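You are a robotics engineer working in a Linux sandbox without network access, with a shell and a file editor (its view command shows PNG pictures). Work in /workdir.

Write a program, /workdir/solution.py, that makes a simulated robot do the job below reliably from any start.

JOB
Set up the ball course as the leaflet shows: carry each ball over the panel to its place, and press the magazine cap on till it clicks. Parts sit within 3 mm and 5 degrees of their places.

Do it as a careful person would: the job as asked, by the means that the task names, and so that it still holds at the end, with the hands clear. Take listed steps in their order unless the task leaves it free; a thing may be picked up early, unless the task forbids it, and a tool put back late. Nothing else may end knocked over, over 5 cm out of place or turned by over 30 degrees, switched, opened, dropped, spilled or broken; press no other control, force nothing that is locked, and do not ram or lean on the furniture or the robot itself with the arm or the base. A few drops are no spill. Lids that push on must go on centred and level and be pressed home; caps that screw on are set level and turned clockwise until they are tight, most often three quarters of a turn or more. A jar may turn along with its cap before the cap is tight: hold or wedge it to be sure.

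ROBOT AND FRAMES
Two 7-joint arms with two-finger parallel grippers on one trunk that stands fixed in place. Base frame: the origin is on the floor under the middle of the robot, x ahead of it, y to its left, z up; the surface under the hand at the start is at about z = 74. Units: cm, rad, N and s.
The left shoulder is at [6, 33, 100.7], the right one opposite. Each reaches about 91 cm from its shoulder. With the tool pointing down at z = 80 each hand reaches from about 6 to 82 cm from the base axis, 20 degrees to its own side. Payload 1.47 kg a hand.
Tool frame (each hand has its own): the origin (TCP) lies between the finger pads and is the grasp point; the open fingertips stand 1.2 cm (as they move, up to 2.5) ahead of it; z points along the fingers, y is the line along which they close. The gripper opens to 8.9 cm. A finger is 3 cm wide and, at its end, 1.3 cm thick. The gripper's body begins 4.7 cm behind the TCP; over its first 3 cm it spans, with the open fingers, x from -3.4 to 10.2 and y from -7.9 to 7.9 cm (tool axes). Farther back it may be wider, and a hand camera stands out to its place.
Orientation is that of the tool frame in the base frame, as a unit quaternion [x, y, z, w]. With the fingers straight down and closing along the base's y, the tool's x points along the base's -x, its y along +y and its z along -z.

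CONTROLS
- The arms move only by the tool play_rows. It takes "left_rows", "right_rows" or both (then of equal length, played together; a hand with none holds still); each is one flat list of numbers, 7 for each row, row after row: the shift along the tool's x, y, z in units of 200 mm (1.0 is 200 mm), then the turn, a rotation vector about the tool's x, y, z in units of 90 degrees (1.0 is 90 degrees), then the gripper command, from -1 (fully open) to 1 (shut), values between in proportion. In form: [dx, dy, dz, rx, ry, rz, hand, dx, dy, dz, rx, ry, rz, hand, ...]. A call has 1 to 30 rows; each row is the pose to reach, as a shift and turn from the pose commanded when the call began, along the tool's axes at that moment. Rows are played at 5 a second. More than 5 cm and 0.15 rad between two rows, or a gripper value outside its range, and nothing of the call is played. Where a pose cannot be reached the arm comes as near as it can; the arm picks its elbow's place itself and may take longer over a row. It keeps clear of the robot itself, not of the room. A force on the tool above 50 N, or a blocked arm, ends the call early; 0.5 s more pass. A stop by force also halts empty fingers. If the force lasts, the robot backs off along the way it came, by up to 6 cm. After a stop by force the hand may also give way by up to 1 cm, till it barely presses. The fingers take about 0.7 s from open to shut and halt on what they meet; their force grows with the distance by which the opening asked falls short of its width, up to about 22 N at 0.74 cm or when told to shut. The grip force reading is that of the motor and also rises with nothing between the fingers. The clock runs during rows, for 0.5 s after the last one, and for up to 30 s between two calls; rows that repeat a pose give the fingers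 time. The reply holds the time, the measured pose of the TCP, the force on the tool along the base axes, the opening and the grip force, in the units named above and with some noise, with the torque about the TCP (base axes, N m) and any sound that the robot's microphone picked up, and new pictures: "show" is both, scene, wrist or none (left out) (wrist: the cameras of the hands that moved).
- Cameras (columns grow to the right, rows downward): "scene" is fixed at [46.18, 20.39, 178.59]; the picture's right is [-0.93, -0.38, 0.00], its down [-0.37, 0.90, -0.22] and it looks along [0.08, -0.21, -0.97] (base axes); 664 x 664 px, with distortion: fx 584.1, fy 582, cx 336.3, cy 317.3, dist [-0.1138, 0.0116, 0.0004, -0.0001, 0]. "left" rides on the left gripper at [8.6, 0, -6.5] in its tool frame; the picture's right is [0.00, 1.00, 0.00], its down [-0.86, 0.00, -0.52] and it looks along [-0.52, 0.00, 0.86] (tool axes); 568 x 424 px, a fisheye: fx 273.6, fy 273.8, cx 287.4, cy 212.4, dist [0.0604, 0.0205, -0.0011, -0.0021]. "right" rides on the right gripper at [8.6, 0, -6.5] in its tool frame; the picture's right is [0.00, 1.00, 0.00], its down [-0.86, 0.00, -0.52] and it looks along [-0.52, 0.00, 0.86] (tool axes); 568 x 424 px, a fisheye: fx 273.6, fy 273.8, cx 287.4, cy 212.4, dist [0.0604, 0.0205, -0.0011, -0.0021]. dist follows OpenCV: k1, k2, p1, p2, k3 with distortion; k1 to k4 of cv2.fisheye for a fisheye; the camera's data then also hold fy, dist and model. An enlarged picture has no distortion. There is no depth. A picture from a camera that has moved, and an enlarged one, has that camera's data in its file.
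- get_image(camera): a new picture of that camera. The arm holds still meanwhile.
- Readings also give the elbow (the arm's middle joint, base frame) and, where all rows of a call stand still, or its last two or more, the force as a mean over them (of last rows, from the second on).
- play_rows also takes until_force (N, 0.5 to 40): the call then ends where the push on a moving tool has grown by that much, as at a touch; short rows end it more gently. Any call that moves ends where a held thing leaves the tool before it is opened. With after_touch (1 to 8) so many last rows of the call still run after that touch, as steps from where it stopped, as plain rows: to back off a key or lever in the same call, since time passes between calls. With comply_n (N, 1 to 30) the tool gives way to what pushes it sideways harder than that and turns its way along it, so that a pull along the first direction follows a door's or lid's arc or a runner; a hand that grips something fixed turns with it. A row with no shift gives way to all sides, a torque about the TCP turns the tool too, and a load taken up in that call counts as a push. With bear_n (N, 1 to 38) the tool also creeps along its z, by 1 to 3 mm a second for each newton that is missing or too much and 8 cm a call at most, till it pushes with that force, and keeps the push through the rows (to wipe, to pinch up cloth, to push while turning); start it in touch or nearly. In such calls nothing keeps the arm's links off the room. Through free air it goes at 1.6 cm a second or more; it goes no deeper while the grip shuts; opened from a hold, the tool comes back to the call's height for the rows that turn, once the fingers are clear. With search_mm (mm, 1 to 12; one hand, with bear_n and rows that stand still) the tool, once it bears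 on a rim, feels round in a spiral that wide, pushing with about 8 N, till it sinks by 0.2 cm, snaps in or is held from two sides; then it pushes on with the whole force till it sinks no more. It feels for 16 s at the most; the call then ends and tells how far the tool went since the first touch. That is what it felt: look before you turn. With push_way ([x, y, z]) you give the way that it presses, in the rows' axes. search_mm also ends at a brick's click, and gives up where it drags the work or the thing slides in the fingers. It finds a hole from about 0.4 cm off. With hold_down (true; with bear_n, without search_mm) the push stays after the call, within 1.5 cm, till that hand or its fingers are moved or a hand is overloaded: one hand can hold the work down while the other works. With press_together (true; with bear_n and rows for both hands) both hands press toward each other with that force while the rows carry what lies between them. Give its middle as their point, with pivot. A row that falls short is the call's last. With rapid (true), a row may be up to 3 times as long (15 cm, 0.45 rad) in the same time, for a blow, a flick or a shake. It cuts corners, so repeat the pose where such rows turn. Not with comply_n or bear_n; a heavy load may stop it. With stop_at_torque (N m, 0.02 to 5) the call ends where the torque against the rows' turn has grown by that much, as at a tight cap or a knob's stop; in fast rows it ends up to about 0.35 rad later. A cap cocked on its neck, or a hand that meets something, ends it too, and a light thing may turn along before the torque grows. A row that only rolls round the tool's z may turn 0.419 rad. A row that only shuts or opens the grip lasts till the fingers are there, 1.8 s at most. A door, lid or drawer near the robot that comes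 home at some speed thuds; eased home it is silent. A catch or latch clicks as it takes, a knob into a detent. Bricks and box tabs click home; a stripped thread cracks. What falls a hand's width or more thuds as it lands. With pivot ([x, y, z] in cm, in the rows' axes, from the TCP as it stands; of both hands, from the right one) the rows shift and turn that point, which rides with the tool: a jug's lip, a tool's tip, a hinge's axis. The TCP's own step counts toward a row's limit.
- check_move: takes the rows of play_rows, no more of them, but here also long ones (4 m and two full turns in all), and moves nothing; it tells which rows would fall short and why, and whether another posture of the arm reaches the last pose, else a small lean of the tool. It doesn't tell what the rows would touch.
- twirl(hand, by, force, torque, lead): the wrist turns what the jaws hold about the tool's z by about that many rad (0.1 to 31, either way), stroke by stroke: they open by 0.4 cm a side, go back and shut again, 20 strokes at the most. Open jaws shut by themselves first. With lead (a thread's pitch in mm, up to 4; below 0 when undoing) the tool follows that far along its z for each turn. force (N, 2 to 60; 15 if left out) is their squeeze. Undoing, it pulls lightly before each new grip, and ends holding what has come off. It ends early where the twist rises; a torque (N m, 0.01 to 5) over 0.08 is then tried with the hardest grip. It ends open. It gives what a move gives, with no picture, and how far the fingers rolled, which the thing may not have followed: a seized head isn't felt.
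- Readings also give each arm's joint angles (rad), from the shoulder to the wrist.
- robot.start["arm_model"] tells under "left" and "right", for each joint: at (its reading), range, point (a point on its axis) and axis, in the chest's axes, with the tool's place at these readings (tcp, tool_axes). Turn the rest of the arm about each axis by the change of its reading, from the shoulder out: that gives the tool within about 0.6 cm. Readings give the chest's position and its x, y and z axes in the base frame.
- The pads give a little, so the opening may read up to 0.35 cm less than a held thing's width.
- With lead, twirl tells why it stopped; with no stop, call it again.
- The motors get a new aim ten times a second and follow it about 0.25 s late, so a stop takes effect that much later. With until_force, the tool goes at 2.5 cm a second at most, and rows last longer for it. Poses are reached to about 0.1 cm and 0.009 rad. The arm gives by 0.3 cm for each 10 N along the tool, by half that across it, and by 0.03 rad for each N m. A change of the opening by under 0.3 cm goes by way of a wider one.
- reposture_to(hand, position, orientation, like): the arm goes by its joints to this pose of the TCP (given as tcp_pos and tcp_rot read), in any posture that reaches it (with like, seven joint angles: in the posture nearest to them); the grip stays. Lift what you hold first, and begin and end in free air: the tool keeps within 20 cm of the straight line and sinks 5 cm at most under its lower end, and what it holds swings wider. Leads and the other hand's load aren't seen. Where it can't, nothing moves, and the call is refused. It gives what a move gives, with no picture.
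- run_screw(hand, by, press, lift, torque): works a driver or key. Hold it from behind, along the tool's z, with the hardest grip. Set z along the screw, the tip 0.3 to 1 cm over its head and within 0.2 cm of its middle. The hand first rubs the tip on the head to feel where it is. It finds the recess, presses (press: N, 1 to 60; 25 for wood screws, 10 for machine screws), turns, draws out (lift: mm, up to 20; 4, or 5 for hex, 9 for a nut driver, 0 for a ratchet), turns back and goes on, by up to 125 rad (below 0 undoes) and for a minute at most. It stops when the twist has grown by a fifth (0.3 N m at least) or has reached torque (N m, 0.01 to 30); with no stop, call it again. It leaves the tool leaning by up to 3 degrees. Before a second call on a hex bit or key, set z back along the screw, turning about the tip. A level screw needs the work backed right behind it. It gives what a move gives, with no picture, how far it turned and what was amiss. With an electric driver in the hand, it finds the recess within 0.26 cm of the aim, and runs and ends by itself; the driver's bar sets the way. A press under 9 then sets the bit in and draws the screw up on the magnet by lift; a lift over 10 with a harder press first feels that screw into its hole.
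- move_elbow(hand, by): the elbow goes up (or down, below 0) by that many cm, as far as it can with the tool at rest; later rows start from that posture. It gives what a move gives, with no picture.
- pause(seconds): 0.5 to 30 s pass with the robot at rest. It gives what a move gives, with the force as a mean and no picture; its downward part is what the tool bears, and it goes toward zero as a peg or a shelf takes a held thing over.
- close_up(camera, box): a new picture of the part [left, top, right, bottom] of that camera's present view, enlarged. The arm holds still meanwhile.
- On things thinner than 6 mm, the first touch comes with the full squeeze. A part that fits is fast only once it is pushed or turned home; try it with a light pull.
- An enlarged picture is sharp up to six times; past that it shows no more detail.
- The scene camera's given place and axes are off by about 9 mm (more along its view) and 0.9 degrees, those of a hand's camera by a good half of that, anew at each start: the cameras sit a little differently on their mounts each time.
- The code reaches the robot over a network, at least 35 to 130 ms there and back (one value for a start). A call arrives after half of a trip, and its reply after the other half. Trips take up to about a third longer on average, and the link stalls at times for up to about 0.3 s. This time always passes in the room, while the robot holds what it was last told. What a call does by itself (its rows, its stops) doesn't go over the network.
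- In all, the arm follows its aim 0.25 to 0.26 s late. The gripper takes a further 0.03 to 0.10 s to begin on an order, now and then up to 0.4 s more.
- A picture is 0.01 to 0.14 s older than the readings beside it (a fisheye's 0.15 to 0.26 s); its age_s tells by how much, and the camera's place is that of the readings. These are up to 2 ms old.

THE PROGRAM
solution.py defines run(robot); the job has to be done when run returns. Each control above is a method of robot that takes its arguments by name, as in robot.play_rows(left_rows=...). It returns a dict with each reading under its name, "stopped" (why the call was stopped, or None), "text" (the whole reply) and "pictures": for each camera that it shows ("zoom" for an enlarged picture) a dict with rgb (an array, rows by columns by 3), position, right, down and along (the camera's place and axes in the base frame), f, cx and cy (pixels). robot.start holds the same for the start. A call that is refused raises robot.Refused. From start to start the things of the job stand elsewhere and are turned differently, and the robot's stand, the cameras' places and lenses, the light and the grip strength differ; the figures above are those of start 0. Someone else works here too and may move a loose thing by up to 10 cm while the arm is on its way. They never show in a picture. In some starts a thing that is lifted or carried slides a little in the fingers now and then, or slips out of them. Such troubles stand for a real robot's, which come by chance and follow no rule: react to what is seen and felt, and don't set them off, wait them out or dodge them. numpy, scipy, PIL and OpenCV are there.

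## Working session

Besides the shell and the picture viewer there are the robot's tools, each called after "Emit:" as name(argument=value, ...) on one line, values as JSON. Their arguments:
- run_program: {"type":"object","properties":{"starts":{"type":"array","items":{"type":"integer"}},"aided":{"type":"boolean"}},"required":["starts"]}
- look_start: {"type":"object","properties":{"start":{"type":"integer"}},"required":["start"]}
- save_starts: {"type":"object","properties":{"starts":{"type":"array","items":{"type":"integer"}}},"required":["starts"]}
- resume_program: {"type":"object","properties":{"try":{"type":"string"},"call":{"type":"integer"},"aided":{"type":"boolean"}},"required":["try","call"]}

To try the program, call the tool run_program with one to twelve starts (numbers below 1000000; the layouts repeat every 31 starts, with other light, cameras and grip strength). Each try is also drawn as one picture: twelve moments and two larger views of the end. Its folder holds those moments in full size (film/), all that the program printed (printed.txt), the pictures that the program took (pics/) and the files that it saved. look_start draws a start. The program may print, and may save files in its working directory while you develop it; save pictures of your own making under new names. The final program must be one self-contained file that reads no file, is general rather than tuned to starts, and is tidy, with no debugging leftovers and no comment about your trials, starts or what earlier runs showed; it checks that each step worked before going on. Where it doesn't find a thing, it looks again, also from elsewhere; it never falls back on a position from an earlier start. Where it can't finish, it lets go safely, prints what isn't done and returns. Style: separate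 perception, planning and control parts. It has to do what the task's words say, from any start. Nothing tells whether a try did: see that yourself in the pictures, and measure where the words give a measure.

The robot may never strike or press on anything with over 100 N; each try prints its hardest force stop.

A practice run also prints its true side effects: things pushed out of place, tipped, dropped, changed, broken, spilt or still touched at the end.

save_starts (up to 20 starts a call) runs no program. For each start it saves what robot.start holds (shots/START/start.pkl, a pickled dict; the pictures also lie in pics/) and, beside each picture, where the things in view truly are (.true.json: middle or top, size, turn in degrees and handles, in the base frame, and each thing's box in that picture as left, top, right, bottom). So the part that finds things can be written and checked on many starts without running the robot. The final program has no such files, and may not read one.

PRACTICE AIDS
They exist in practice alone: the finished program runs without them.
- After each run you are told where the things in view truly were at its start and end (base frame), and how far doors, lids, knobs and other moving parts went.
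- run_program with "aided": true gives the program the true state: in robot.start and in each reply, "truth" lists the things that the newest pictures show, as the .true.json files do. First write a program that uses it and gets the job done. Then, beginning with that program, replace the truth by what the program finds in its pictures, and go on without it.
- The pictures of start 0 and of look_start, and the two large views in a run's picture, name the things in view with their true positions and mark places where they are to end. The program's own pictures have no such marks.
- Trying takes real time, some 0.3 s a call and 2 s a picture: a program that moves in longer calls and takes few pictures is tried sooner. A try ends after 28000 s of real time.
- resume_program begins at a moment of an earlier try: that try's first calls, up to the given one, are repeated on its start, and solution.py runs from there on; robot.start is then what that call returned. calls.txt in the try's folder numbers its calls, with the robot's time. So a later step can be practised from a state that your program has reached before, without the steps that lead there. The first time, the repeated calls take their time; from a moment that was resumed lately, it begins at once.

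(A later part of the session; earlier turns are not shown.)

```bash
cd /workdir; cat src/a_head.py src/b_things.py
```

```text
"""Sets up the ball course shown on the leaflet with a two-armed robot.

The file has five parts: geometry, perception, planning, control and the job itself.
Lengths are in cm, forces in N and angles in degrees unless a name says otherwise.
"""
import itertools
from collections import Counter
from contextlib import suppress
from functools import cached_property
from typing import NamedTuple

import cv2
import numpy as np
from scipy.linalg import block_diag
from scipy.spatial.transform import Rotation

# ======================================================================================
# Geometry
# ======================================================================================

X, Y, Z = np.eye(3)
TABLE = 74.0


def unit(v):
    v = np.asarray(v, float)
    return v / np.maximum(np.linalg.norm(v, axis=-1, keepdims=True), 1e-12)


def turn(axis, degrees):
    return Rotation.from_rotvec(np.radians(degrees) * np.asarray(axis, float)).as_matrix()


def rotvec(matrix):
    return Rotation.from_matrix(matrix).as_rotvec()


def from_rotvec(vector):
    return Rotation.from_rotvec(vector).as_matrix()


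def angle_between(a, b):
    return float(np.degrees(np.arccos(np.clip(unit(a) @ unit(b), -1, 1))))


def aligning(a, b):
    """The smallest rotation that takes direction a to direction b."""
    axis = np.cross(a, b)
    return turn(unit(axis if np.linalg.norm(axis) > 1e-9 else np.cross(a, [0.6, 0.8, 0.1])), angle_between(a, b))


def azimuth(v):
    return float(np.degrees(np.arctan2(v[1], v[0])))


def wrap(degrees, period=360.0):
    return (degrees + period / 2) % period - period / 2


def ramp(x, low, high):
    return np.clip((x - low) / (high - low), 0, 1)


class Pose:
    """A position p and a rotation R. Calling it takes points from its own frame outward."""

    def __init__(self, p=(0, 0, 0), R=np.eye(3)):
        self.p, self.R = np.array(p, float), np.array(R, float)

    def __call__(self, points):
        return np.asarray(points, float) @ self.R.T + self.p

    def __matmul__(self, other):
        return Pose(self(other.p), self.R @ other.R)

    def inverse(self):
        return Pose(-self.p @ self.R, self.R.T)

    def shifted(self, shift):
        return Pose(self.p + shift, self.R)

    def near(self, other, cm, degrees):
        return np.linalg.norm(self.p - other.p) < cm and np.linalg.norm(rotvec(self.R.T @ other.R)) < np.radians(degrees)

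    @property
    def axis(self):
        return self.R[:, 2]


class Solids(NamedTuple):
    """A union of boxes, cylinders and spheres; `curved` marks the axes along which each is round."""
    centre: np.ndarray
    axes: np.ndarray
    half: np.ndarray
    curved: np.ndarray

    def placed(self, pose):
        return Solids(pose(self.centre), pose.R @ self.axes, self.half, self.curved)

    def _local(self, points):
        return np.matmul(points[None] - self.centre[:, None], self.axes)

    def distance(self, points):
        """Signed distance from each point to the nearest surface."""
        p, curved = self._local(points), self.curved[:, None]
        radial = np.sqrt((p * p * curved).sum(-1)) - self.half[:, :1]
        radial[~self.curved[:, 0]] = -np.inf
        q = np.concatenate([np.where(curved, -np.inf, abs(p) - self.half[:, None]), radial[..., None]], -1)
        return (np.linalg.norm(np.maximum(q, 0), axis=-1) + np.minimum(q.max(-1), 0)).min(0)

    def hides(self, points, eye, grow=-0.04):
        """Tells for each point whether a solid lies between it and the eye."""
        o = self._local(points)
        d = self._local(eye[None]) - o + 1e-9
        half, curved = self.half[:, None] + grow, self.curved[:, None]
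        near, far = (-half - o) / d, (half - o) / d
        enter, leave = np.minimum(near, far).max(-1), np.maximum(near, far).min(-1)
        a, b = (d * d * curved).sum(-1) + 1e-12, (o * d * curved).sum(-1)
        root = np.sqrt(np.maximum(b * b - a * ((o * o * curved).sum(-1) - half[..., 0] ** 2), 0))
        enter, leave = np.maximum(enter, (-b - root) / a), np.minimum(leave, (-b + root) / a)
        return ((enter < leave) & (leave > 0) & (enter < 1)).any(0)

    def bounds(self):
        """The lowest and the highest corner of a box round them all."""
        spans = self.axes * self.half[:, None]
        extent = (abs(spans) * ~self.curved[:, None]).sum(-1) + np.linalg.norm(spans * self.curved[:, None], axis=-1)
        return (self.centre - extent).min(0), (self.centre + extent).max(0)

    def skin(self, spacing):
        """Points spread over the surfaces."""
        points = []
        for centre, axes, half, curved in zip(*self):
            steps = [np.linspace(-1, 1, int(np.ceil(2 * h / spacing)) + 1) for h in half]
            grid = np.stack(np.meshgrid(*steps), -1).reshape(-1, 3)
            grid = grid[abs(grid).max(1) > 0.999]
            if curved.any():
                grid[:, curved] = unit(grid[:, curved]) * abs(grid[:, curved]).max(1, keepdims=True)
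            points.append(grid * half @ axes.T + centre)
        return np.vstack(points)


def join(parts):
    """Joins named tuples of arrays field by field."""
    parts = list(parts)
    return type(parts[0])(*map(np.concatenate, zip(*parts)))


def box(x, y, z, curved=(False, False, False)):
    """A box given by its extent (from, to) along each axis."""
    extent = np.array([x, y, z], float)
    return Solids(extent.mean(1)[None], np.eye(3)[None], np.ptp(extent, axis=1)[None] / 2, np.array([curved]))


def cylinder(radius, z, at=(0, 0)):
    return box((at[0] - radius, at[0] + radius), (at[1] - radius, at[1] + radius), z, (True, True, False))


def sphere(radius):
    return box(*[(-radius, radius)] * 3, (True, True, True))


class Outline(NamedTuple):
    """Points on the edges of a thing, with the way the colour changes on leaving it (zero: any way)."""
    point: np.ndarray
    tangent: np.ndarray
    outward: np.ndarray
    change: np.ndarray

    def where(self, keep):
        return Outline(*(field[keep] for field in self))


LEAVING = {None: (0, 0, 0), "white": (-1, -1, -1), "black": (1, 1, 1), "blue": (1, 0, -1), "red": (-2, 1, 1),
           "green": (2, -3, 2), "orange": (-1, 0, 1), "yellow": (-1, -1, 2), "tinted": (0, 1, 2)}


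def outline(point, tangent, outward, colour):
    fields = (point, tangent, outward, unit(LEAVING[colour]))
    return Outline(*(np.broadcast_to(np.asarray(f, float), np.shape(point)) for f in fields))


def spokes(count):
    a = np.linspace(0, 2 * np.pi, count, endpoint=False)
    return np.column_stack([np.cos(a), np.sin(a), 0 * a])


def ring(radius, centre, colour=None, out=1, up=0, count=40):
    radial = spokes(count)
    return outline(centre + radius * radial, np.cross(Z, radial), out * radial + up * Z, colour)


def line(a, b, count, outward=Z, colour=None):
    a, b = np.array(a, float), np.array(b, float)
    return outline(a + np.outer((np.arange(count) + 0.5) / count, b - a), unit(b - a), outward, colour)


def flanks(radius, z, eye, colour=None, count=14):
    """The two sides of a cylinder about the z axis as the eye sees them."""
    toward = unit(eye * [1, 1, 0])
    cos = min(radius / max(np.hypot(*eye[:2]), 1e-6), 1.0)
    sides = [cos * toward + s * np.sqrt(1 - cos * cos) * np.cross(Z, toward) for s in (-1, 1)]
    edges = join(line(radius * n + z[0] * Z, radius * n + z[1] * Z, count, n, colour) for n in sides)
    return edges.where(np.full(2 * count, cos < 0.8))


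def end_silhouette(radius, z, up, eye, colour=None, count=40):
    """The part of a cylinder's end circle (up: 1 the top, -1 the foot) that borders on the background."""
    edges, radial = ring(radius, z * Z, colour, 1, up, count), spokes(count)
    sight = eye - edges.point
    return edges.where(((sight * radial).sum(1) > 0) != (up * sight[:, 2] > 0))


def box_silhouette(solid, eye, colour=None, spacing=0.5):
    centre, axes, half = solid.centre[0], solid.axes[0], solid.half[0]
    eye, edges = (eye - centre) @ axes, []
    for i, s, t in itertools.product(range(3), (-1, 1), (-1, 1)):
        j, k = (i + 1) % 3, (i + 2) % 3
        if (s * eye[j] > half[j]) != (t * eye[k] > half[k]):
            middle, along = centre + s * half[j] * axes[:, j] + t * half[k] * axes[:, k], half[i] * axes[:, i]
            count = max(3, int(2 * half[i] / spacing))
            edges.append(line(middle - along, middle + along, count, s * axes[:, j] + t * axes[:, k], colour))
    return join(edges)


# The things. Each has its origin in the middle of its foot (a ball: at its centre) and its z axis up.

class Thing:
    """A loose thing, as perception and planning know it.

    `solids` is the room it takes, `cover` the part that hides its own edges, `marks` a list of
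    (colour, weight, points) that tell it from its surroundings, and `rests` the ways it can lie on a level.
    """
    cover = None
    round_about = []
    rests = [[Pose()]]
    reaches = (0.4, 0.25, 0.15, 0.1)
    trials = 3

    @cached_property
    def skin(self):
        return self.solids.skin(0.7 if self.solids.half.max() < 20 and self is not BINDER else 1.5)

    @cached_property
    def middle(self):
        return np.mean(self.solids.bounds(), axis=0)

    def __repr__(self):
        return self.name


class Panel(Thing):
    """The fixed base of the course: x runs from its blue front strip to the back, y to the magazine's end."""
    name = "panel"
    TOP, SOCKET_DEPTH = 3.0, 2.2
    TUBE_MOUTH = np.array([0, 11.5, TOP + 2.8])
    NEAR_MOUTH = np.array([-4, -11, TOP + 2.6])
    FAR_MOUTH = np.array([4, -11, TOP + 2.6])
    GUIDE_MOUTH = np.array([0, 0, TOP + 4.0])
    BASE = box((-8, 8), (-17.4, 17.4), (0, TOP))
    SLATS = np.arange(-16, 17, 2.0)
    solids = join([BASE, box((-6, 6), (-19.3, 19.3), (0, 0.6)),
                   cylinder(3.08, (TOP, TUBE_MOUTH[2]), TUBE_MOUTH),
                   cylinder(1.37, (TOP, NEAR_MOUTH[2]), NEAR_MOUTH), cylinder(1.37, (TOP, FAR_MOUTH[2]), FAR_MOUTH),
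                   box((-7.16, -5.26), (-0.98, 0.98), (TOP, GUIDE_MOUTH[2])),
                   box((5.26, 7.16), (-0.98, 0.98), (TOP, GUIDE_MOUTH[2]))])
    cover = solids

    def outline(self, eye):
        edges = [ring(3.08, self.TUBE_MOUTH, count=60), ring(2.53, self.TUBE_MOUTH, count=60)]
        edges += [ring(r, mouth, count=30) for mouth in (self.NEAR_MOUTH, self.FAR_MOUTH) for r in (1.37, 0.98)]
        top = self.GUIDE_MOUTH[2]
        for s in (-1, 1):
            edges.append(line((7.16 * s, -0.8, top), (7.16 * s, 0.8, top), 10))
            for t in (-1, 1):
                edges.append(line((7.0 * s, 0.98 * t, top), (5.4 * s, 0.98 * t, top), 6))
                edges.append(line((5.26 * s, 0.6 * t, top), (5.26 * s, 0.9 * t, top), 3))
        for y in self.SLATS:
            away = 1 if y > eye[1] else -1
            edges.append(line((-7.4, y + 0.75 * away, self.TOP), (7.8, y + 0.75 * away, self.TOP), 8, away * Y, "white"))
            edges.append(line((-7.63, y - 0.6, self.TOP), (-7.63, y + 0.6, self.TOP), 3, X, "blue"))
            edges.append(line((7.97, y - 0.6, self.TOP), (7.97, y + 0.6, self.TOP), 2))
        return join(edges)

    def brightness(self, x, y):
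        """How light the top is at the given places, against the table."""
        grey = np.ones_like(x)
        on = (abs(x) < 8) & (abs(y) < 17.4)
        grey[on & ((abs(wrap(y, 2.0)) > 0.75) | (abs(y) > 16.75))] = 0.2
        grey[on & (x < -7.63)] = 0.5
        grey[np.hypot(abs(x) - 4, y - self.FAR_MOUTH[1]) < 2.1] = 0.2
        grey[np.hypot(x, y - self.TUBE_MOUTH[1]) < 3.2] = 1.0
        return grey



def turned(rest, period=360, step=10):
    return [Pose(R=turn(Z, yaw)) @ rest for yaw in range(0, period, step)]


def on_axis(heights):
    return np.outer(heights, Z)


def grid(x, y, z):
    return np.array(list(itertools.product(x, y, z)), float)


class Ball(Thing):
    RADIUS, width = 1.9, 3.8
    solids, round_about = sphere(RADIUS), [0, 1, 2]
    rests = [[Pose(RADIUS * Z)]]

    def __init__(self, colour):
        self.name, self.colour = colour + " ball", colour
        self.marks = [(colour, 1, np.vstack([0 * Z, 1.1 * spokes(8)])), (colour, -1, 3.2 * spokes(12))]

    def outline(self, eye):
        share, facing = self.RADIUS / np.linalg.norm(eye), aligning(Z, eye)
        edges = ring(self.RADIUS * np.sqrt(1 - share ** 2), self.RADIUS * share * Z, None if self.colour == "white" else self.colour, count=48)
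        return edges._replace(**{key: getattr(edges, key) @ facing.T for key in ("point", "tangent", "outward")})


class Cap(Thing):
    name = "cap"
    RADIUS, HEIGHT, SKIRT, width = 2.75, 1.8, 0.8, 5.5
    solids, round_about = cylinder(RADIUS, (0, HEIGHT)), [2]
    marks = [("blue", 1, np.vstack([0 * Z, 2 * spokes(10)]) + Z), ("blue", -1, 4.2 * spokes(12) + Z)]

    def outline(self, eye):
        return join([end_silhouette(self.RADIUS - 0.05, self.HEIGHT - 0.05, 1, eye, "blue", 60),
                     end_silhouette(self.RADIUS, 0.05, -1, eye, "blue", 60), flanks(self.RADIUS, (0.3, 1.5), eye, "blue", 4)])


class Tube(Thing):
    name = "tube"
    RADIUS, HEIGHT, BAND, width = 2.34, 12.2, (10.2, 11.0), 4.68
    solids, round_about = cylinder(RADIUS, (0, HEIGHT)), [2]
    marks = [("azure", 1.0, RADIUS * spokes(16) + 10.6 * Z), ("beige", 0.7, on_axis(np.arange(2, 9))),
             ("beige", -0.5, np.vstack([5.5 * spokes(8) + 3 * Z, 5.5 * spokes(8) + 7 * Z])), ("azure", -0.5, on_axis([3, 5]))]

    def outline(self, eye):
        return join([ring(self.RADIUS + 0.02, self.BAND[0] * Z, "blue", 0, -1), ring(self.RADIUS + 0.02, self.BAND[1] * Z, "blue", 0, 1),
                     flanks(self.RADIUS, (0.5, 9.8), eye, "tinted"), end_silhouette(self.RADIUS, 0, -1, eye),
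                     end_silhouette(self.RADIUS, self.HEIGHT + 0.04, 1, eye)])


class Stand(Thing):
    STEM, CUP, HOLLOW, CUP_HEIGHT, width = 0.79, 2.1, 1.3, 1.2, 4.2
    round_about, trials = [2], 12

    def __init__(self, name, height, cup_colour):
        self.name, self.height, self.neck, self.cup_colour = name, height, height - self.CUP_HEIGHT, cup_colour
        self.solids = self.cover = join([cylinder(self.STEM, (0, self.neck)), cylinder(self.CUP, (self.neck, height))])
        stem, cup = np.arange(0.5, self.neck - 0.9), 1.5 * spokes(8) + (height - 0.6) * Z
        self.marks = [("azure", 1.5, on_axis(stem)), ("azure", -1, np.vstack([2.2 * spokes(8) + 2 * Z, on_axis([-1.5, height + 1])])),
                      (cup_colour, 0.4, cup)]
        lean = 90 - np.degrees(np.arctan2(self.CUP - self.STEM, self.neck))
        self.rests = [[Pose()], turned(Pose((-height / 2, 0, self.STEM * np.sin(np.radians(lean))), turn(Y, lean)))]

    def outline(self, eye):
        colour = "white" if self.cup_colour == "white" else None
        return join([ring(self.CUP, self.height * Z, count=48), ring(self.HOLLOW, self.height * Z, count=24),
                     end_silhouette(self.CUP, self.neck, -1, eye), flanks(self.CUP, (self.neck + 0.2, self.height - 0.2), eye, colour, 3),
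                     flanks(self.STEM, (0.3, self.neck - 0.2), eye, "blue", int(3 * self.neck)),
                     end_silhouette(self.STEM, 0.03, -1, eye, "blue", 20)])


class Plate(Thing):
    name = "hurdle plate"
    HEIGHT, width = 8.5, 0.6
    solids = box((-6, 6), (-0.3, 0.3), (0, HEIGHT))
    marks = [("yellow", 1, grid(np.arange(-5, 5.1, 2), [0], [2, 4, 5.5, 8.2])),
             ("yellow", -1, np.vstack([grid([-8, 8], [0], [4, 8]), grid([-4, 0, 4], [-5, 5], [8])]))]
    rests = [turned(Pose(), 180, 6)]

    def outline(self, eye):
        tops = [line((-6, 0.3 * s, self.HEIGHT), (6, 0.3 * s, self.HEIGHT), 24, s * Y - Z, "white") for s in (-1, 1) if s * eye[1] > 1]
        return join([box_silhouette(self.solids, eye, "yellow"), *tops])


class PartsRack(Thing):
    name = "parts rack"
    BASE = box((-13, 13), (-3, 3), (0, 0.8))
    SOCKETS, SLOT = (-10.0, -3.5), Pose((7, 0, 0.8))
    solids = join([BASE, box((3, 11), (-1.1, 1.1), (0, 2.2)), *(cylinder(1.45, (0, 2.6), (x, 0)) for x in SOCKETS)])
    cover = solids
    marks = [("grey", 1, grid(np.arange(-12, 12.1, 3), [-2.2, 2.2], [0.5])),
             ("grey", -1, np.vstack([grid(np.arange(-12, 12.1, 4), [-4.5, 4.5], [0.5]), grid([-14.5, 14.5], [-2, 0, 2], [0.5])]))]
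    rests = [turned(Pose(), 360, 4)]
    reaches = (1.0, 0.6, 0.3, 0.15)

    def outline(self, eye):
        return join([box_silhouette(self.BASE, eye, "black", 1.0),
                     *(ring(r, (x, 0, 2.6), count=20) for x in self.SOCKETS for r in (0.95, 1.4))])


class BallRack(Thing):
    name = "ball rack"
    BASE = box((-6.8, 6.8), (-10.2, 10.2), (0, 0.5))
    solids = join([BASE, *(cylinder(1.75, (0, 1.1), at) for at in grid((-3.4, 3.4), (-6.8, 0, 6.8), [0]))])
    marks = [("blue", 1, grid([-6, -2, 2, 6], [-9.4, -5, 0, 5, 9.4], [0.5])),
             ("blue", -1, np.vstack([grid([-8, 8], [-9, -3, 3, 9], [0.5]), grid([-5, 0, 5], [-11.5, 11.5], [0.5])]))]
    rests = [turned(Pose(), 180, 4)]
    reaches = (1.0, 0.6, 0.3, 0.15)

    def outline(self, eye):
        return box_silhouette(self.BASE, eye, "blue", 1.0)


class Binder(Thing):
    name = "binder"
    solids = box((-14.25, 14.25), (-3.9, 3.9), (0, 31.8))
    marks = [("blue", 1, grid([-13.5, -7, 0, 7, 13.5], [-3.3, 3.3], [0.5, 4, 10])),
             ("blue", -0.7, grid([-12, -4, 4, 12], [-5, 5], [0])), ("blue", -0.3, grid([-15.5, 15.5], [-2, 2], [0, 4]))]
    rests = [turned(Pose(), 180, 6)]
    reaches = (1.0, 0.6, 0.3, 0.15)

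    def outline(self, eye):
        return box_silhouette(self.solids, eye, "blue", 1.5)


class Leaflet(Thing):
    """A card folded like a tent; its origin is the middle of the printed side's lower edge, x pointing to the back."""
    name = "leaflet"
    LEAN, LENGTH = 27.0, 29.7
    FACE = Pose(R=turn(Y, LEAN))
    SHEET = box((0, 0.1), (-21, 21), (0, LENGTH)).placed(FACE)
    solids = join([box((0, 1), (-21, 21), (0, LENGTH)).placed(FACE), box((8, 19.3), (-21, 21), (0, 20))])
    marks = [("white", 1, FACE(grid([0], np.arange(-20, 20.1, 4), [1, 4, 8]))),
             ("white", -1, np.vstack([grid([-1.5], np.arange(-20, 20.1, 5), [0]), FACE(grid([0], [-22.5, 22.5], [1, 4, 8]))]))]
    rests = [turned(Pose(), 360, 4)]
    reaches = (1.0, 0.6, 0.3, 0.15)

    def outline(self, eye):
        return box_silhouette(self.SHEET, eye, "white", 1.5)


PANEL, PLATE, TUBE, CAP = Panel(), Plate(), Tube(), Cap()
SHORT_STAND, TALL_STAND = Stand("short stand", 6.8, "grey"), Stand("tall stand", 10.8, "white")
BLACK, WHITE, RED, ORANGE, GREEN = (Ball(colour) for colour in ("black", "white", "red", "orange", "green"))
PARTS = (PLATE, TUBE, TALL_STAND, SHORT_STAND, CAP, BLACK, WHITE, RED, ORANGE, GREEN)
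PARTS_RACK, BALL_RACK, LEAFLET, BINDER = PartsRack(), BallRack(), Leaflet(), Binder()

# The gripper, in the tool frame.

OPEN = 8.9
CAMERA_MOUNT = Pose((8.62, 0, -6.46), [[0, -0.856, -0.517], [1, 0, 0], [0, -0.517, 0.856]])
HAND_BODY = join([box((-3.2, 3.2), (-5.1, 5.1), (-15.5, -4.7)), box((-0.8, 0.8), (-8.7, 8.7), (-9, -4.7)),
                  box((-5.6, -3.2), (-1.8, 1.8), (-12, -8.3)), box((7.4, 11.2), (-1.5, 1.5), (-10.2, -6)),
                  box((3.2, 7.4), (-0.8, 0.8), (-13, -9.5)), cylinder(4.6, (-29, -15.5))])


def tip_reach(opening):
    """How far the fingertips stand ahead of the TCP; the linkage swings them forward as they close."""
    return float(np.sqrt(5.5 ** 2 - (opening / 2 - 0.9) ** 2) - 3.0)


def fingers(opening):
    tip, gap, parts = tip_reach(opening), opening / 2, []
    for s in (-1, 1):
        parts += [box((-1.55, 1.55), (s * gap, s * (gap + 0.7)), (tip - 4.2, tip)),
                  box((-0.9, 0.9), (s * gap, s * (gap + 1.3)), (tip - 4.2, tip - 0.5)),
                  box((-1.2, 1.2), (s * gap, s * (gap + 2.6)), (tip - 5.0, tip - 3.7)),
                  box((-1.2, 1.2), (s * gap, s * (gap + 3.3)), (tip - 7.4, tip - 5.0))]
    return join(parts)
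```

```bash
cd /workdir; cat src/c_views.py
```

```text
# ======================================================================================
# Perception
# ======================================================================================

class Camera:
    """What is learnt about one camera: how it sits on its mount, and how its data differ from the arm's."""

    def __init__(self, name):
        self.name = name
        self.fault = Pose()
        self.offsets = []
        self.table_colour = None

    def note(self, given, tool):
        expected = tool @ CAMERA_MOUNT
        self.offsets.append(np.r_[expected.p - given.p, rotvec(expected.R @ given.R.T)])

    def true_pose(self, given):
        if self.offsets:
            offset = np.mean(self.offsets, axis=0)
            given = Pose(given.p + offset[:3], from_rotvec(offset[3:]) @ given.R)
        return given @ self.fault


class View:
    """A picture with its camera. A hand's view also knows where its own fingers and the other hand were."""

    def __init__(self, picture, camera, tool=None, opening=OPEN, other_hand=()):
        self.camera, self.lens, self.rgb = camera, picture, picture["rgb"]
        axes = np.column_stack([picture["right"], picture["down"], picture["along"]])
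        self.given = Pose(picture["position"], Rotation.from_matrix(axes).as_matrix())
        self.smooth = cv2.GaussianBlur(self.rgb.astype(np.float32), (0, 0), 0.7)
        self.f, self.size = picture["f"], np.array(self.rgb.shape[1::-1])
        self.tool, self.opening, self.plain = tool, opening, picture.get("dist") is not None
        self.hand = None
        if tool is not None:
            camera.note(self.given, tool)
            self.hand = join([fingers(opening), box((-3, 3), (-8.7, 8.7), (-9, -4.7))]).placed(tool)
            self.screens = join([self.hand, *other_hand])
        self.cache = {}

    @property
    def pose(self):
        return self.camera.true_pose(self.given)

    def project(self, points):
        local = self.pose.inverse()(points)
        x, y, z = local[..., 0], local[..., 1], local[..., 2]
        k = self.lens.get("dist")
        if k is not None and self.lens["model"] == "fisheye":
            r = np.hypot(x, y) + 1e-9
            t = np.arctan2(r, z)
            scale = np.where(t < 1.25, t * np.polyval([*k[3::-1], 1], t * t), 9.0) / r
            u, v = x * scale, y * scale
        else:
            u, v = x / np.maximum(z, 1e-3), y / np.maximum(z, 1e-3)
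            if k is not None:
                r2 = np.minimum(u * u + v * v, 2.0)
                scale = np.polyval([k[4], k[1], k[0], 1], r2)
                u, v = (u * scale + 2 * k[2] * u * v + k[3] * (r2 + 2 * u * u),
                        v * scale + 2 * k[3] * u * v + k[2] * (r2 + 2 * v * v))
        return np.stack([self.lens["cx"] + self.f * u, self.lens["cy"] + self.lens.get("fy", self.f) * v], -1)

    def framed(self, pixels, margin=3):
        return ((pixels > margin) & (pixels < self.size - 1 - margin)).all(-1)

    def sees(self, points):
        seen = self.framed(self.project(points))
        return seen if self.hand is None else seen & ~self.screens.hides(points, self.pose.p, grow=0.12)

    def room_mask(self):
        """1 where the picture shows the room, 0 on its border, its dark corners and the hand's own fingers."""
        mask = np.zeros(self.rgb.shape[:2], np.uint8)
        mask[1:-1, 1:-1] = 1
        if self.lens.get("model") == "fisheye":
            rows, columns = np.indices(mask.shape)
            mask[np.hypot(columns - self.lens["cx"], rows - self.lens["cy"]) > 1.1 * self.f] = 0
        if self.hand is not None:
            for i in range(len(self.hand.centre)):
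                pixels = self.project(Solids(*(field[i:i + 1] for field in self.hand)).skin(2.0))
                cv2.fillConvexPoly(mask, cv2.convexHull(np.clip(pixels, -3000, 3000).astype(np.int32)), 0)
        return cv2.erode(mask, np.ones((5, 5)))

    def slopes(self, blur):
        """The picture's change along its rows and its columns, over about that many pixels, without soft shading."""
        blur = max(1, round(blur))
        if blur not in self.cache:
            soft = cv2.GaussianBlur(self.smooth, (0, 0), 0.8 * blur) - cv2.GaussianBlur(self.smooth, (0, 0), 3 * blur)
            self.cache[blur] = [cv2.Sobel(soft, -1, *order, scale=blur / 8) for order in ((1, 0), (0, 1))]
        return self.cache[blur]

    def scale_at(self, point):
        """Pixels for each cm."""
        return self.f / np.linalg.norm(point - self.pose.p)

    @staticmethod
    def sample(image, pixels):
        pixels = np.clip(pixels, -9, 9999).astype(np.float32)
        return cv2.remap(image, pixels[..., 0], pixels[..., 1], cv2.INTER_LINEAR, borderMode=cv2.BORDER_REPLICATE)

    def plan_view(self, frame, half, per_cm):
        """The picture's brightness laid out on the xy plane of a frame, and where that plane is in the picture."""
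        x, y = (np.arange(-round(h * per_cm), round(h * per_cm) + 1) / per_cm for h in half)
        pixels = self.project(frame(np.stack(np.meshgrid(x, y, [0], indexing="ij"), -1)[:, :, 0]))
        blur = max(0.3, 0.4 * self.scale_at(frame.p) / per_cm)
        return self.sample(cv2.GaussianBlur(self.smooth.mean(-1), (0, 0), blur), pixels), self.framed(pixels)


class Matches(NamedTuple):
    """Edge points of a model (in its own frame) and the picture's edges that were found for them."""
    view: View
    point: np.ndarray
    pixel: np.ndarray
    normal: np.ndarray
    tolerance: float
    sought: int


def visible_edges(thing, pose, view, blockers=None):
    """The thing's edge points that the view shows, with their pixels and the edges' normals there."""
    eye = pose.inverse()(view.pose.p)
    edges = thing.outline(eye)
    edges = edges.where(view.sees(pose(edges.point)))
    if thing.cover is not None:
        edges = edges.where(~thing.cover.hides(edges.point, eye))
    if blockers is not None:
        edges = edges.where(~blockers.hides(pose(edges.point), view.pose.p))
    pixel, ahead, outside = (view.project(pose(edges.point + 0.01 * step)) for step in (0, edges.tangent, edges.outward))
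    normal = unit(ahead - pixel)[:, ::-1] * [1, -1]
    return edges, pixel, normal * np.where(((outside - pixel) * normal).sum(1) < 0, -1, 1)[:, None]


def slide_to_edges(thing, pose, views, blockers, slack, axes=(X, Y)):
    """Shifts the pose along two axes, by up to `slack` cm, till the pictures' edges lie best on the thing's.

    Returns how strong they are there, and the pose.
    """
    step = np.clip(3 / min(view.scale_at(pose.p) for view in views), 0.08, 0.22)
    steps = step * np.arange(-round(slack / step), round(slack / step) + 1)
    shifts = np.array(list(itertools.product(steps, steps))) @ np.array(axes)
    votes, voters = -1e-6 * np.linalg.norm(shifts, axis=1), 20
    for view in views:
        edges, pixel, normal = visible_edges(thing, pose, view, blockers)
        if len(pixel):
            few = slice(None, None, 1 + len(pixel) // 70)
            pixels = view.project(pose(edges.point[few])[:, None] + shifts)
            du, dv = (view.sample(slope, pixels) for slope in view.slopes(0.64 * step * view.scale_at(pose.p)))
            nu, nv, change = normal[few, 0, None, None], normal[few, 1, None, None], edges.change[few, None]
            across, along = nu * du + nv * dv, nu * dv - nv * du
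            strength = np.where(change.any(-1), (across * change).sum(-1) - abs((along * change).sum(-1)),
                                np.linalg.norm(across, axis=-1) - np.linalg.norm(along, axis=-1))
            votes, voters = votes + np.tanh(np.maximum(strength, 0) / 5).sum(0), voters + len(strength)
    return votes.max() / voters, pose.shifted(shifts[votes.argmax()])


def match_edges(thing, pose, view, reach, blockers=None):
    """Seeks each visible edge point of the thing in the picture, up to `reach` cm across its edge."""
    edges, pixel, normal = visible_edges(thing, pose, view, blockers)
    if not len(pixel):
        return Matches(view, edges.point, pixel, normal, 1.0, 0)
    span, along = max(2, round(reach * view.scale_at(pose.p))), normal[:, ::-1] * [1, -1]
    steps = np.arange(-span - 5, span + 5.1, 0.5)
    across = pixel[:, None] + steps[:, None] * normal[:, None]
    before, middle, after = (view.sample(view.smooth, across + s * along[:, None]) for s in (-1.5, 0, 1.5))
    profile = (before + middle + after) / 3
    slope, steps = profile[:, 2:] - profile[:, :-2], steps[1:-1]
    signed = np.einsum("nsc,nc->ns", slope, edges.change)
    strength = np.where(edges.change.any(1)[:, None], np.maximum(signed, 0), np.linalg.norm(slope, axis=-1))
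    crosswise = np.linalg.norm(after - before, axis=-1)[:, 1:-1] / 3

    inner = strength[:, 1:-1]
    peak = (inner >= strength[:, :-2]) & (inner > strength[:, 2:]) & (abs(steps[1:-1]) <= span)
    peak &= inner > np.maximum(3, 1.3 * cv2.blur(strength, (21, 1))[:, 1:-1])
    peak &= crosswise[:, 1:-1] < 0.6 * np.linalg.norm(slope, axis=-1)[:, 1:-1]
    merit = peak * np.sqrt(inner) * np.exp(-(steps[1:-1] / span) ** 2)
    best, row = merit.argmax(1) + 1, np.arange(len(pixel))
    a, b, c = (strength[row, best + i] for i in (-1, 0, 1))
    shift = steps[best] + 0.25 * (a - c) / np.minimum(a - 2 * b + c, -1e-6)
    found = peak.any(1)
    return Matches(view, edges.point[found], (pixel + shift[:, None] * normal)[found], normal[found],
                   max(0.5, span / 5), len(pixel))


def edge_errors(matches, pose):
    return ((matches.view.project(pose(matches.point)) - matches.pixel) * matches.normal).sum(1)


class Spread(NamedTuple):
    """How far a pose may be off: cm along and degrees about three axes."""
    shift: tuple
    swing: tuple
    axes: np.ndarray = np.eye(3)

    def stiffness(self):
        return block_diag(*(self.axes / np.square(reach) @ self.axes.T for reach in (self.shift, np.radians(self.swing))))


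ON_LEVEL = Spread((1, 1, 0.001), (0.01, 0.01, 10))
STANDING = Spread((1, 1, 0.01), (0.25, 0.25, 10))
FREE = Spread((1, 1, 1), (5, 5, 5))
ON_MOUNT = Spread((0.7, 0.7, 0.7), (0.9, 0.9, 0.9))


def adjust(all_matches, pose, stiffness, cameras=(), rounds=4):
    """Moves the pose, and the given cameras on their mounts, till the matched edges meet."""
    start, count = pose, 6 * (1 + len(cameras))
    stiffness = block_diag(stiffness, *[ON_MOUNT.stiffness()] * len(cameras))
    for _ in range(rounds):
        moved = [np.r_[pose.p - start.p, rotvec(pose.R @ start.R.T)]]
        moved += [np.r_[c.fault.p, rotvec(c.fault.R)] for c in cameras]
        normal_matrix, gradient = stiffness, stiffness @ np.concatenate(moved)
        for m in all_matches:
            points, eye = pose(m.point), m.view.pose
            pixels = m.view.project(points + 0.01 * np.vstack([np.zeros(3), np.eye(3)])[:, None])
            error = ((pixels[0] - m.pixel) * m.normal).sum(1) / m.tolerance
            pull = ((pixels[1:] - pixels[0]) * m.normal).sum(-1).T / (0.01 * m.tolerance)
            jacobian = np.zeros((len(points), count))
            jacobian[:, :6] = np.hstack([pull, np.cross(points - pose.p, pull)])
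            if m.view.camera in cameras:
                i = 6 + 6 * cameras.index(m.view.camera)
                jacobian[:, i:i + 6] = -np.hstack([pull @ eye.R, np.cross(points - eye.p, pull) @ eye.R])
            weighted = jacobian.T / (1 + error ** 2)
            normal_matrix, gradient = normal_matrix + weighted @ jacobian, gradient + weighted @ error
        step = -np.linalg.solve(normal_matrix, gradient).reshape(-1, 6)
        pose = Pose(pose.p + step[0, :3], from_rotvec(step[0, 3:]) @ pose.R)
        for camera, s in zip(cameras, step[1:]):
            camera.fault = camera.fault @ Pose(s[:3], from_rotvec(s[3:]))
    return pose


def fit(thing, pose, views, spread=FREE, reaches=(0.5, 0.3, 0.15, 0.08), blockers=None):
    """Refines a pose on the thing's edges. Returns it with the share of the edge points that it explains."""
    spin = pose.R[:, thing.round_about]
    stiffness = spread.stiffness() + block_diag(np.zeros((3, 3)), 1e6 * spin @ spin.T)
    for reach in reaches:
        matches = [match_edges(thing, pose, view, reach, blockers) for view in views]
        pose = adjust(matches, pose, stiffness)
    tolerance = 0.04 if len(views) == 1 else 0.07
    explained = sum((abs(edge_errors(m, pose)) < max(1.0, tolerance * m.view.scale_at(pose.p))).sum() for m in matches)
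    return pose, explained / max(sum(m.sought for m in matches), 25)


def rough_panel(views):
    """Finds the panel to within a few cm by its stripes. Returns its pose and the share of it that shows stripes."""
    per_cm, best = 3, (None, 0.0)
    for yaw in range(-40, 41, 8):
        frame = Pose((55, 0, TABLE + Panel.TOP), turn(Z, yaw))
        stripes = 0
        for view in views:
            grey, framed = view.plan_view(frame, (40, 55), per_cm)
            grey = np.log(grey + 10)
            wave = (grey - cv2.blur(grey, (2 * per_cm, 1))) * np.exp(1j * np.pi * np.arange(grey.shape[1]) / per_cm)
            energy = np.hypot(*(cv2.GaussianBlur(part, (0, 0), 1.5 * per_cm) for part in (wave.real, wave.imag)))
            stripes = np.maximum(stripes, ramp(energy, 0.03, 0.12) * framed)
        share = cv2.blur(stripes, (34 * per_cm + 1, 16 * per_cm + 1))
        i, j = np.unravel_index(share.argmax(), share.shape)
        if share[i, j] > best[1]:
            best = Pose(frame((i / per_cm - 40, j / per_cm - 55, -Panel.TOP)), frame.R), float(share[i, j])
    return best


def panel_in_view(view, guess):
    """The panel's pose as one uncalibrated view shows it, and how well the edges fit."""
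    per_cm, slack, best = 5, 7, (-1.0, guess)
    x, y = np.meshgrid(*(np.arange(-h * per_cm, h * per_cm + 1) / per_cm for h in (10, 20)), indexing="ij")
    template = cv2.GaussianBlur(PANEL.brightness(x, y).astype(np.float32), (0, 0), 1.2)
    for yaw in np.arange(-9, 9.1, 1.5):
        frame = Pose(guess((0, 0, Panel.TOP)), guess.R @ turn(Z, yaw))
        grey, _ = view.plan_view(frame, (10 + slack, 20 + slack), per_cm)
        _, score, _, (j, i) = cv2.minMaxLoc(cv2.matchTemplate(grey, template, cv2.TM_CCOEFF_NORMED))
        if score > best[0]:
            best = score, Pose(frame((i / per_cm - slack, j / per_cm - slack, -Panel.TOP)), frame.R)
    trials = [fit(PANEL, best[1] @ Pose(slip * Y), [view], Spread((1, 1, 1), (1, 1, 3)), (0.6, 0.4, 0.25, 0.15, 0.08))
              for slip in (0, -2, 2)]
    return max(trials, key=lambda trial: trial[1])


def calibrate(views, guess):
    """Finds the panel's pose and each camera's place on its mount from views of the panel.

    Returns the pose and the views that agree with it.
    """
    matches = []
    for view in views:
        pose, share = panel_in_view(view, guess)
        if share > 0.45:
            matches.append(match_edges(PANEL, pose, view, 0.08))
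    cameras = list({m.view.camera: None for m in matches})
    pose, stiffness = guess, ON_LEVEL._replace(shift=(5, 5, 0.001)).stiffness()
    for tolerance in (30, 8, 2):
        pose = adjust([m._replace(tolerance=tolerance) for m in matches], pose, stiffness, cameras)
    pose = adjust([match_edges(PANEL, pose, m.view, 0.08) for m in matches], pose, stiffness, cameras)
    return pose, [m.view for m in matches if np.median(abs(edge_errors(m, pose))) < 1.0]
```

```bash
cd /workdir; cat src/d_find.py src/e_kin.py
```

```text
HUES = {"red": (2, 14, 0.5), "orange": (27, 11, 0.55), "yellow": (48, 11, 0.35), "green": (136, 30, 0.4),
        "azure": (203, 12, 0.2), "blue": (224, 11, 0.38)}
COLOURS = (*HUES, "black", "white", "grey", "beige")


def colour_maps(view, panel):
    """For each pixel: how well it fits each colour, judged against the table's, and lastly whether it shows the room."""
    if "colours" not in view.cache:
        points = panel(grid(np.arange(-20, 21, 1.5), np.arange(-45, 41, 1.5), [0]))
        points = points[PANEL.solids.placed(panel).distance(points) > 2]
        points = points[view.sees(points)]
        if len(points) > 250 or view.camera.table_colour is None:
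            view.camera.table_colour = np.median(view.sample(view.smooth, view.project(points)[None])[0], axis=0)
        hue, saturation, value = cv2.split(cv2.cvtColor(view.smooth / np.float32(view.camera.table_colour), cv2.COLOR_RGB2HSV))
        bright = min(1.2, 240 / view.camera.table_colour.max())
        lit, neutral = ramp(value, 0.2, 0.35), 1 - ramp(saturation, 0.15, 0.3)
        maps = [(1 - ramp(abs(wrap(hue - middle)), 0.6 * width, 1.2 * width)) * ramp(saturation, 0.6 * least, 1.2 * least) * lit
                for middle, width, least in HUES.values()]
        maps += [1 - ramp(value, 0.3, 0.45), ramp(value, 0.3 + 0.7 * bright - 0.08, bright + 0.03) * neutral,
                 ramp(value, 0.3, 0.45) * (1 - ramp(value, 0.8, 0.95)) * neutral,
                 (1 - ramp(abs(hue - 42), 15, 30)) * ramp(saturation, 0.04, 0.1) * neutral * ramp(value, 0.4, 0.55) * (1 - ramp(value, 1.0, 1.1))]
        room = view.room_mask()
        view.cache["colours"] = (255 * np.stack([*maps, np.ones_like(hue)], -1) * room[..., None]).astype(np.uint8)
    return view.cache["colours"]


def colours_at(views, panel, points):
    """The mean fit of each colour at the points, over the views that show them."""
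    total = np.zeros((*points.shape[:-1], len(COLOURS) + 1), np.float32)
    for view in views:
        u, v = np.moveaxis(np.clip(view.project(points).round(), 0, view.size - 1).astype(int), -1, 0)
        total += colour_maps(view, panel)[v, u]
    return total[..., :-1] / np.maximum(total[..., -1:], 255 * min(2, len(views)))


class Sighting(NamedTuple):
    pose: Pose
    edges: float
    colours: float

    @property
    def score(self):
        return self.edges * max(self.colours, 0.1) ** 0.5

    @property
    def plausible(self):
        """Good enough where the thing is expected."""
        return self.edges > 0.45 or self.edges > 0.25 and self.colours > 0.6

    @property
    def sure(self):
        """Good enough where it is not."""
        return any(self.edges > edges and self.colours > colours for edges, colours in ((0.5, 0.25), (0.4, 0.5), (0.25, 0.7)))


class Table:
    """Where everything was last seen. A thing in a hand, or one that is lost, has no entry."""

    def __init__(self, panel, poses=()):
        self.panel, self.poses = panel, {PANEL: panel, **dict(poses)}

    def solids(self, without=()):
        return join(thing.solids.placed(pose) for thing, pose in self.poses.items() if thing not in without)

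    def with_thing(self, thing, pose):
        return Table(self.panel, {**self.poses, thing: pose})

    def levels(self, point):
        """The heights above the table at which a part may rest there: several near a rack's edge or if a rack is not known."""
        levels = [0.0]
        for carrier in (PANEL, PARTS_RACK, BALL_RACK):
            half = carrier.BASE.half[0]
            outside = (abs(self.poses[carrier].inverse()(point)) - half)[:2].max() if carrier in self.poses else 0.0
            if outside < -1.0:
                return [2 * half[2]]
            if outside < 1.0:
                levels.append(2 * half[2])
        return levels

    def crowded(self, thing, pose):
        """Tells whether the thing would stick deep in another one."""
        return self.solids(without=[thing]).distance(pose(thing.solids.centre)).min() < -0.1

    def shows(self, thing, view):
        """Tells whether enough of the thing's edges would be in the view to miss it there."""
        pose = self.poses[thing]
        edges = visible_edges(thing, pose, view, self.solids(without=[thing, TUBE]))[0]
        return len(edges.point) > 0.6 * len(thing.outline(pose.inverse()(view.pose.p)).point)

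    def examine(self, thing, guesses, views, slack, spread=ON_LEVEL, axes=(X, Y), reaches=None):
        """Fits the thing near the best of some poses, and tells how well its edges and colours show there."""
        blockers = self.solids(without=[thing, TUBE])
        trials = [slide_to_edges(thing, pose, views, blockers, slack, axes) for pose in guesses]
        reaches = reaches or (thing.reaches if all(view.plain for view in views) else (0.15, 0.12, 0.1, 0.08))
        pose, edges = fit(thing, max(trials, key=lambda trial: trial[0])[1], views, spread, reaches, blockers)
        colours = sum(weight * colours_at(views, self.panel, pose(points))[:, COLOURS.index(colour)].mean()
                      for colour, weight, points in thing.marks)
        return Sighting(pose, float(edges), float(colours))

    def examine_held(self, thing, grip, views):
        """Like examine, for a thing between the fingers of the first view's hand.

        It may have slid along the pads and swung about their middle.
        """
        tool, pads = views[0].tool, Pose(tip_reach(thing.width) / 2 * Z)
        spread = Spread((0.5, 0.05, 0.5), (0.4, 4, 0.4), tool.R)
        kept = self.examine(thing, [tool @ grip], views, 0, spread)
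        swings = (0,) if isinstance(thing, Ball) else (0, -3, 3, -6, 6, -10, 10, -14, 14, -19, 19, -25, 25)
        guesses = [tool @ pads @ Pose(R=turn(Y, swing)) @ pads.inverse() @ grip for swing in swings]
        slid = self.examine(thing, guesses, views, 1.3, spread, tool.R.T[::2])
        if max(kept.edges, slid.edges) < 0.65:
            farther = [guess.shifted(way * tool.axis) for guess in guesses for way in (-2.4, 2.4)]
            slid = max(slid, self.examine(thing, farther, views, 1.3, spread, tool.R.T[::2]), key=lambda sighting: sighting.edges)
        return slid if slid.edges > max(kept.edges + 0.1, 0.4) else kept

    def colour_of(self, view, points):
        """Tells black and red from a ball that is neither."""
        fits = dict(zip(COLOURS, colours_at([view], self.panel, points).mean(0)))
        return "red" if fits["red"] > 0.4 else "black" if fits["black"] > 0.5 else "white"


class Search:
    """Seeks things in a patch of the table: first by their colours, level by level, then by their edges."""
    STEP = 0.5

    def __init__(self, table, views, middle, half):
        self.table, self.views, self.layers = table, views, {}
        x, y = (m + np.arange(-h, h + 0.01, self.STEP) for m, h in zip(middle, half))
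        self.floor = grid(x, y, [TABLE]).reshape(len(x), len(y), 3)
        self.on_panel = PANEL.BASE.placed(table.panel).distance(self.floor.reshape(-1, 3) + Z).reshape(len(x), len(y)) < 0

    def layer(self, height):
        level = round(max(height, 0) / self.STEP)
        if level not in self.layers:
            colours = colours_at(self.views, self.table.panel, self.floor + level * self.STEP * Z)
            self.layers[level] = np.ascontiguousarray(np.moveaxis(colours, -1, 0))
        return self.layers[level]

    def colour_score(self, thing, rest):
        total, (rows, columns) = np.zeros(self.floor.shape[:2], np.float32), self.floor.shape[:2]
        for colour, weight, points in thing.marks:
            for x, y, z in rest(points):
                i, j = round(x / self.STEP), round(y / self.STEP)
                source = self.layer(z)[COLOURS.index(colour), max(i, 0):max(rows + i, 0), max(j, 0):max(columns + j, 0)]
                total[max(-i, 0):, max(-j, 0):][:source.shape[0], :source.shape[1]] += weight / len(points) * source
        return total

    def guesses(self, thing, rests):
        """For a few places where the colours speak for the thing, the poses among these rests that suit them best."""
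        scores = np.array([self.colour_score(thing, rest) * ~self.on_panel for rest in rests])
        if thing in PARTS and self.on_panel.any():
            scores += [self.colour_score(thing, rest.shifted(Panel.TOP * Z)) * self.on_panel for rest in rests]
        best, places = scores.max(0), []
        tops = np.argwhere((best >= cv2.dilate(best, np.ones((9, 9)))) & (best > max(0.1, 0.3 * best.max())))
        for i, j in sorted(tops, key=lambda at: -best[tuple(at)])[:30]:
            window = np.s_[max(i - 4, 0):i + 5, max(j - 4, 0):j + 5]
            nearby, floor = scores[(..., *window)].reshape(len(rests), -1), self.floor[window].reshape(-1, 3)
            poses = [rests[k].shifted(floor[nearby[k].argmax()]) for k in np.argsort(-nearby.max(1))[:thing.trials]]
            if thing in PARTS:
                poses = [pose.shifted(level * Z) for pose in poses for level in self.table.levels(pose(thing.middle))]
            if len(places) < 4 and not all(self.table.crowded(thing, pose) for pose in poses):
                places.append(poses)
        return places

    def sight(self, thing, poses):
        """Fits the thing near the best of the poses. With views enough, a part may also lean or sit a little higher."""
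        level = self.table.examine(thing, poses, self.views, 2.42 if len(poses) < 6 else 1.54)
        if thing not in PARTS or len(self.views) < 3 or level.edges < 0.15:
            return level
        free = self.table.examine(thing, [level.pose], self.views, 0, FREE, reaches=(0.9, 0.6, *thing.reaches))
        rise = thing.solids.placed(free.pose).bounds()[0][2] - thing.solids.placed(level.pose).bounds()[0][2]
        return free if free.edges > level.edges + 0.1 and -0.3 < rise < 1.0 else level

    def find(self, thing, hints=()):
        """The thing's pose, or None where it does not show well enough. Hints are poses to try first."""
        best = None
        seeds = (poses for rests in thing.rests for poses in self.guesses(thing, rests))
        for poses in itertools.chain(([hint] for hint in hints), seeds):
            sighting = self.sight(thing, poses)
            if sighting.sure and (best is None or sighting.score > best.score):
                best = sighting
            if best and best.edges > 0.6 and best.colours > 0.35:
                break
        return best and best.pose

# ======================================================================================
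# Planning
# ======================================================================================

SHOULDERS = {"left": np.array([6, 33, 100.7]), "right": np.array([6, -33, 100.7])}
SIDES = {"left": 1, "right": -1}
DOWNWARD = np.diag([1.0, -1.0, -1.0])
WRIST_BACK, WRIST_OFFSET, ARM_SPAN = 24.7, 7.6, 63.5
MOST_TWIST = 125


def other(side):
    return "left" if side == "right" else "right"


def stance(position, yaw, tilt=0.0, roll=0.0):
    """A tool pose. The camera is on the yaw side; with tilt the fingers point that way, raising the camera."""
    return Pose(position, turn(Z, yaw) @ turn(Y, -tilt) @ turn(X, roll) @ DOWNWARD)


def stance_of(side, pose, twist=0.0):
    """Position, yaw, tilt and roll of a tool pose, with the yaw nearest to the given twist of the wrist."""
    yaw, pitch, roll = Rotation.from_matrix(pose.R @ DOWNWARD).as_euler("ZYX", degrees=True)
    about = azimuth(pose.p - SHOULDERS[side]) + twist
    return np.r_[pose.p, about + wrap(yaw - about), -pitch, roll]


def wrist_of(side, position, axis):
    """Where the forearm ends when the arm is stretched toward a tool at this position with this z axis."""
    hub = position - WRIST_BACK * axis
    inward = SHOULDERS[side] - hub
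    return hub + WRIST_OFFSET * unit(inward - (inward * axis).sum(-1, keepdims=True) * axis)


def reach_left(side, position, axis):
    """How many cm the arm has to spare there."""
    distance = np.linalg.norm(wrist_of(side, position, axis) - SHOULDERS[side], axis=-1)
    return np.minimum(ARM_SPAN - distance, distance - 13)


def drawn_in(side, pose):
    """The pose, brought toward the shoulder as far as it takes to reach it."""
    inward = unit((SHOULDERS[side] - pose.p) * [1, 1, 0])
    for _ in range(40):
        if reach_left(side, pose.p, pose.axis) > 1:
            break
        pose = pose.shifted(inward)
    return pose


def leaned(side, pose):
    """The pose, leaned away from the shoulder as far as it takes to reach it."""
    lean = turn(unit(np.cross(pose.p - SHOULDERS[side], Z)), 1)
    for _ in range(30):
        if reach_left(side, pose.p, pose.axis) > 0.5:
            break
        pose = Pose(pose.p, lean @ pose.R)
    return drawn_in(side, pose) if reach_left(side, pose.p, pose.axis) < 0 else pose


def viewpoint(target, yaw, tilt, distance):
    """The tool pose from which the hand's camera faces the target."""
    camera = stance((0, 0, 0), yaw, tilt) @ CAMERA_MOUNT
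    return stance(target - distance * camera.axis - camera.p, yaw, tilt)


def parking(side):
    return stance((30, 46 * SIDES[side], 110), 0, 10)


def sweep(corners, step, swing):
    """Poses through a list of stances, at most `step` cm and `swing` degrees apart, slowing down at each."""
    stances = []
    for a, b in zip(corners, corners[1:]):
        effort = max(np.linalg.norm(b[:3] - a[:3]) / step, abs(b[3:] - a[3:]).sum() / swing)
        if effort > 0.5:
            pace = np.r_[0.5, np.ones(int(np.ceil(effort)) - 1), 0.5]
            stances += [a + share * (b - a) for share in np.cumsum(pace) / pace.sum()]
        elif effort > 0.02:
            stances.append(b)
    return [stance(s[:3], *s[3:]) for s in stances or corners[-1:]]
```

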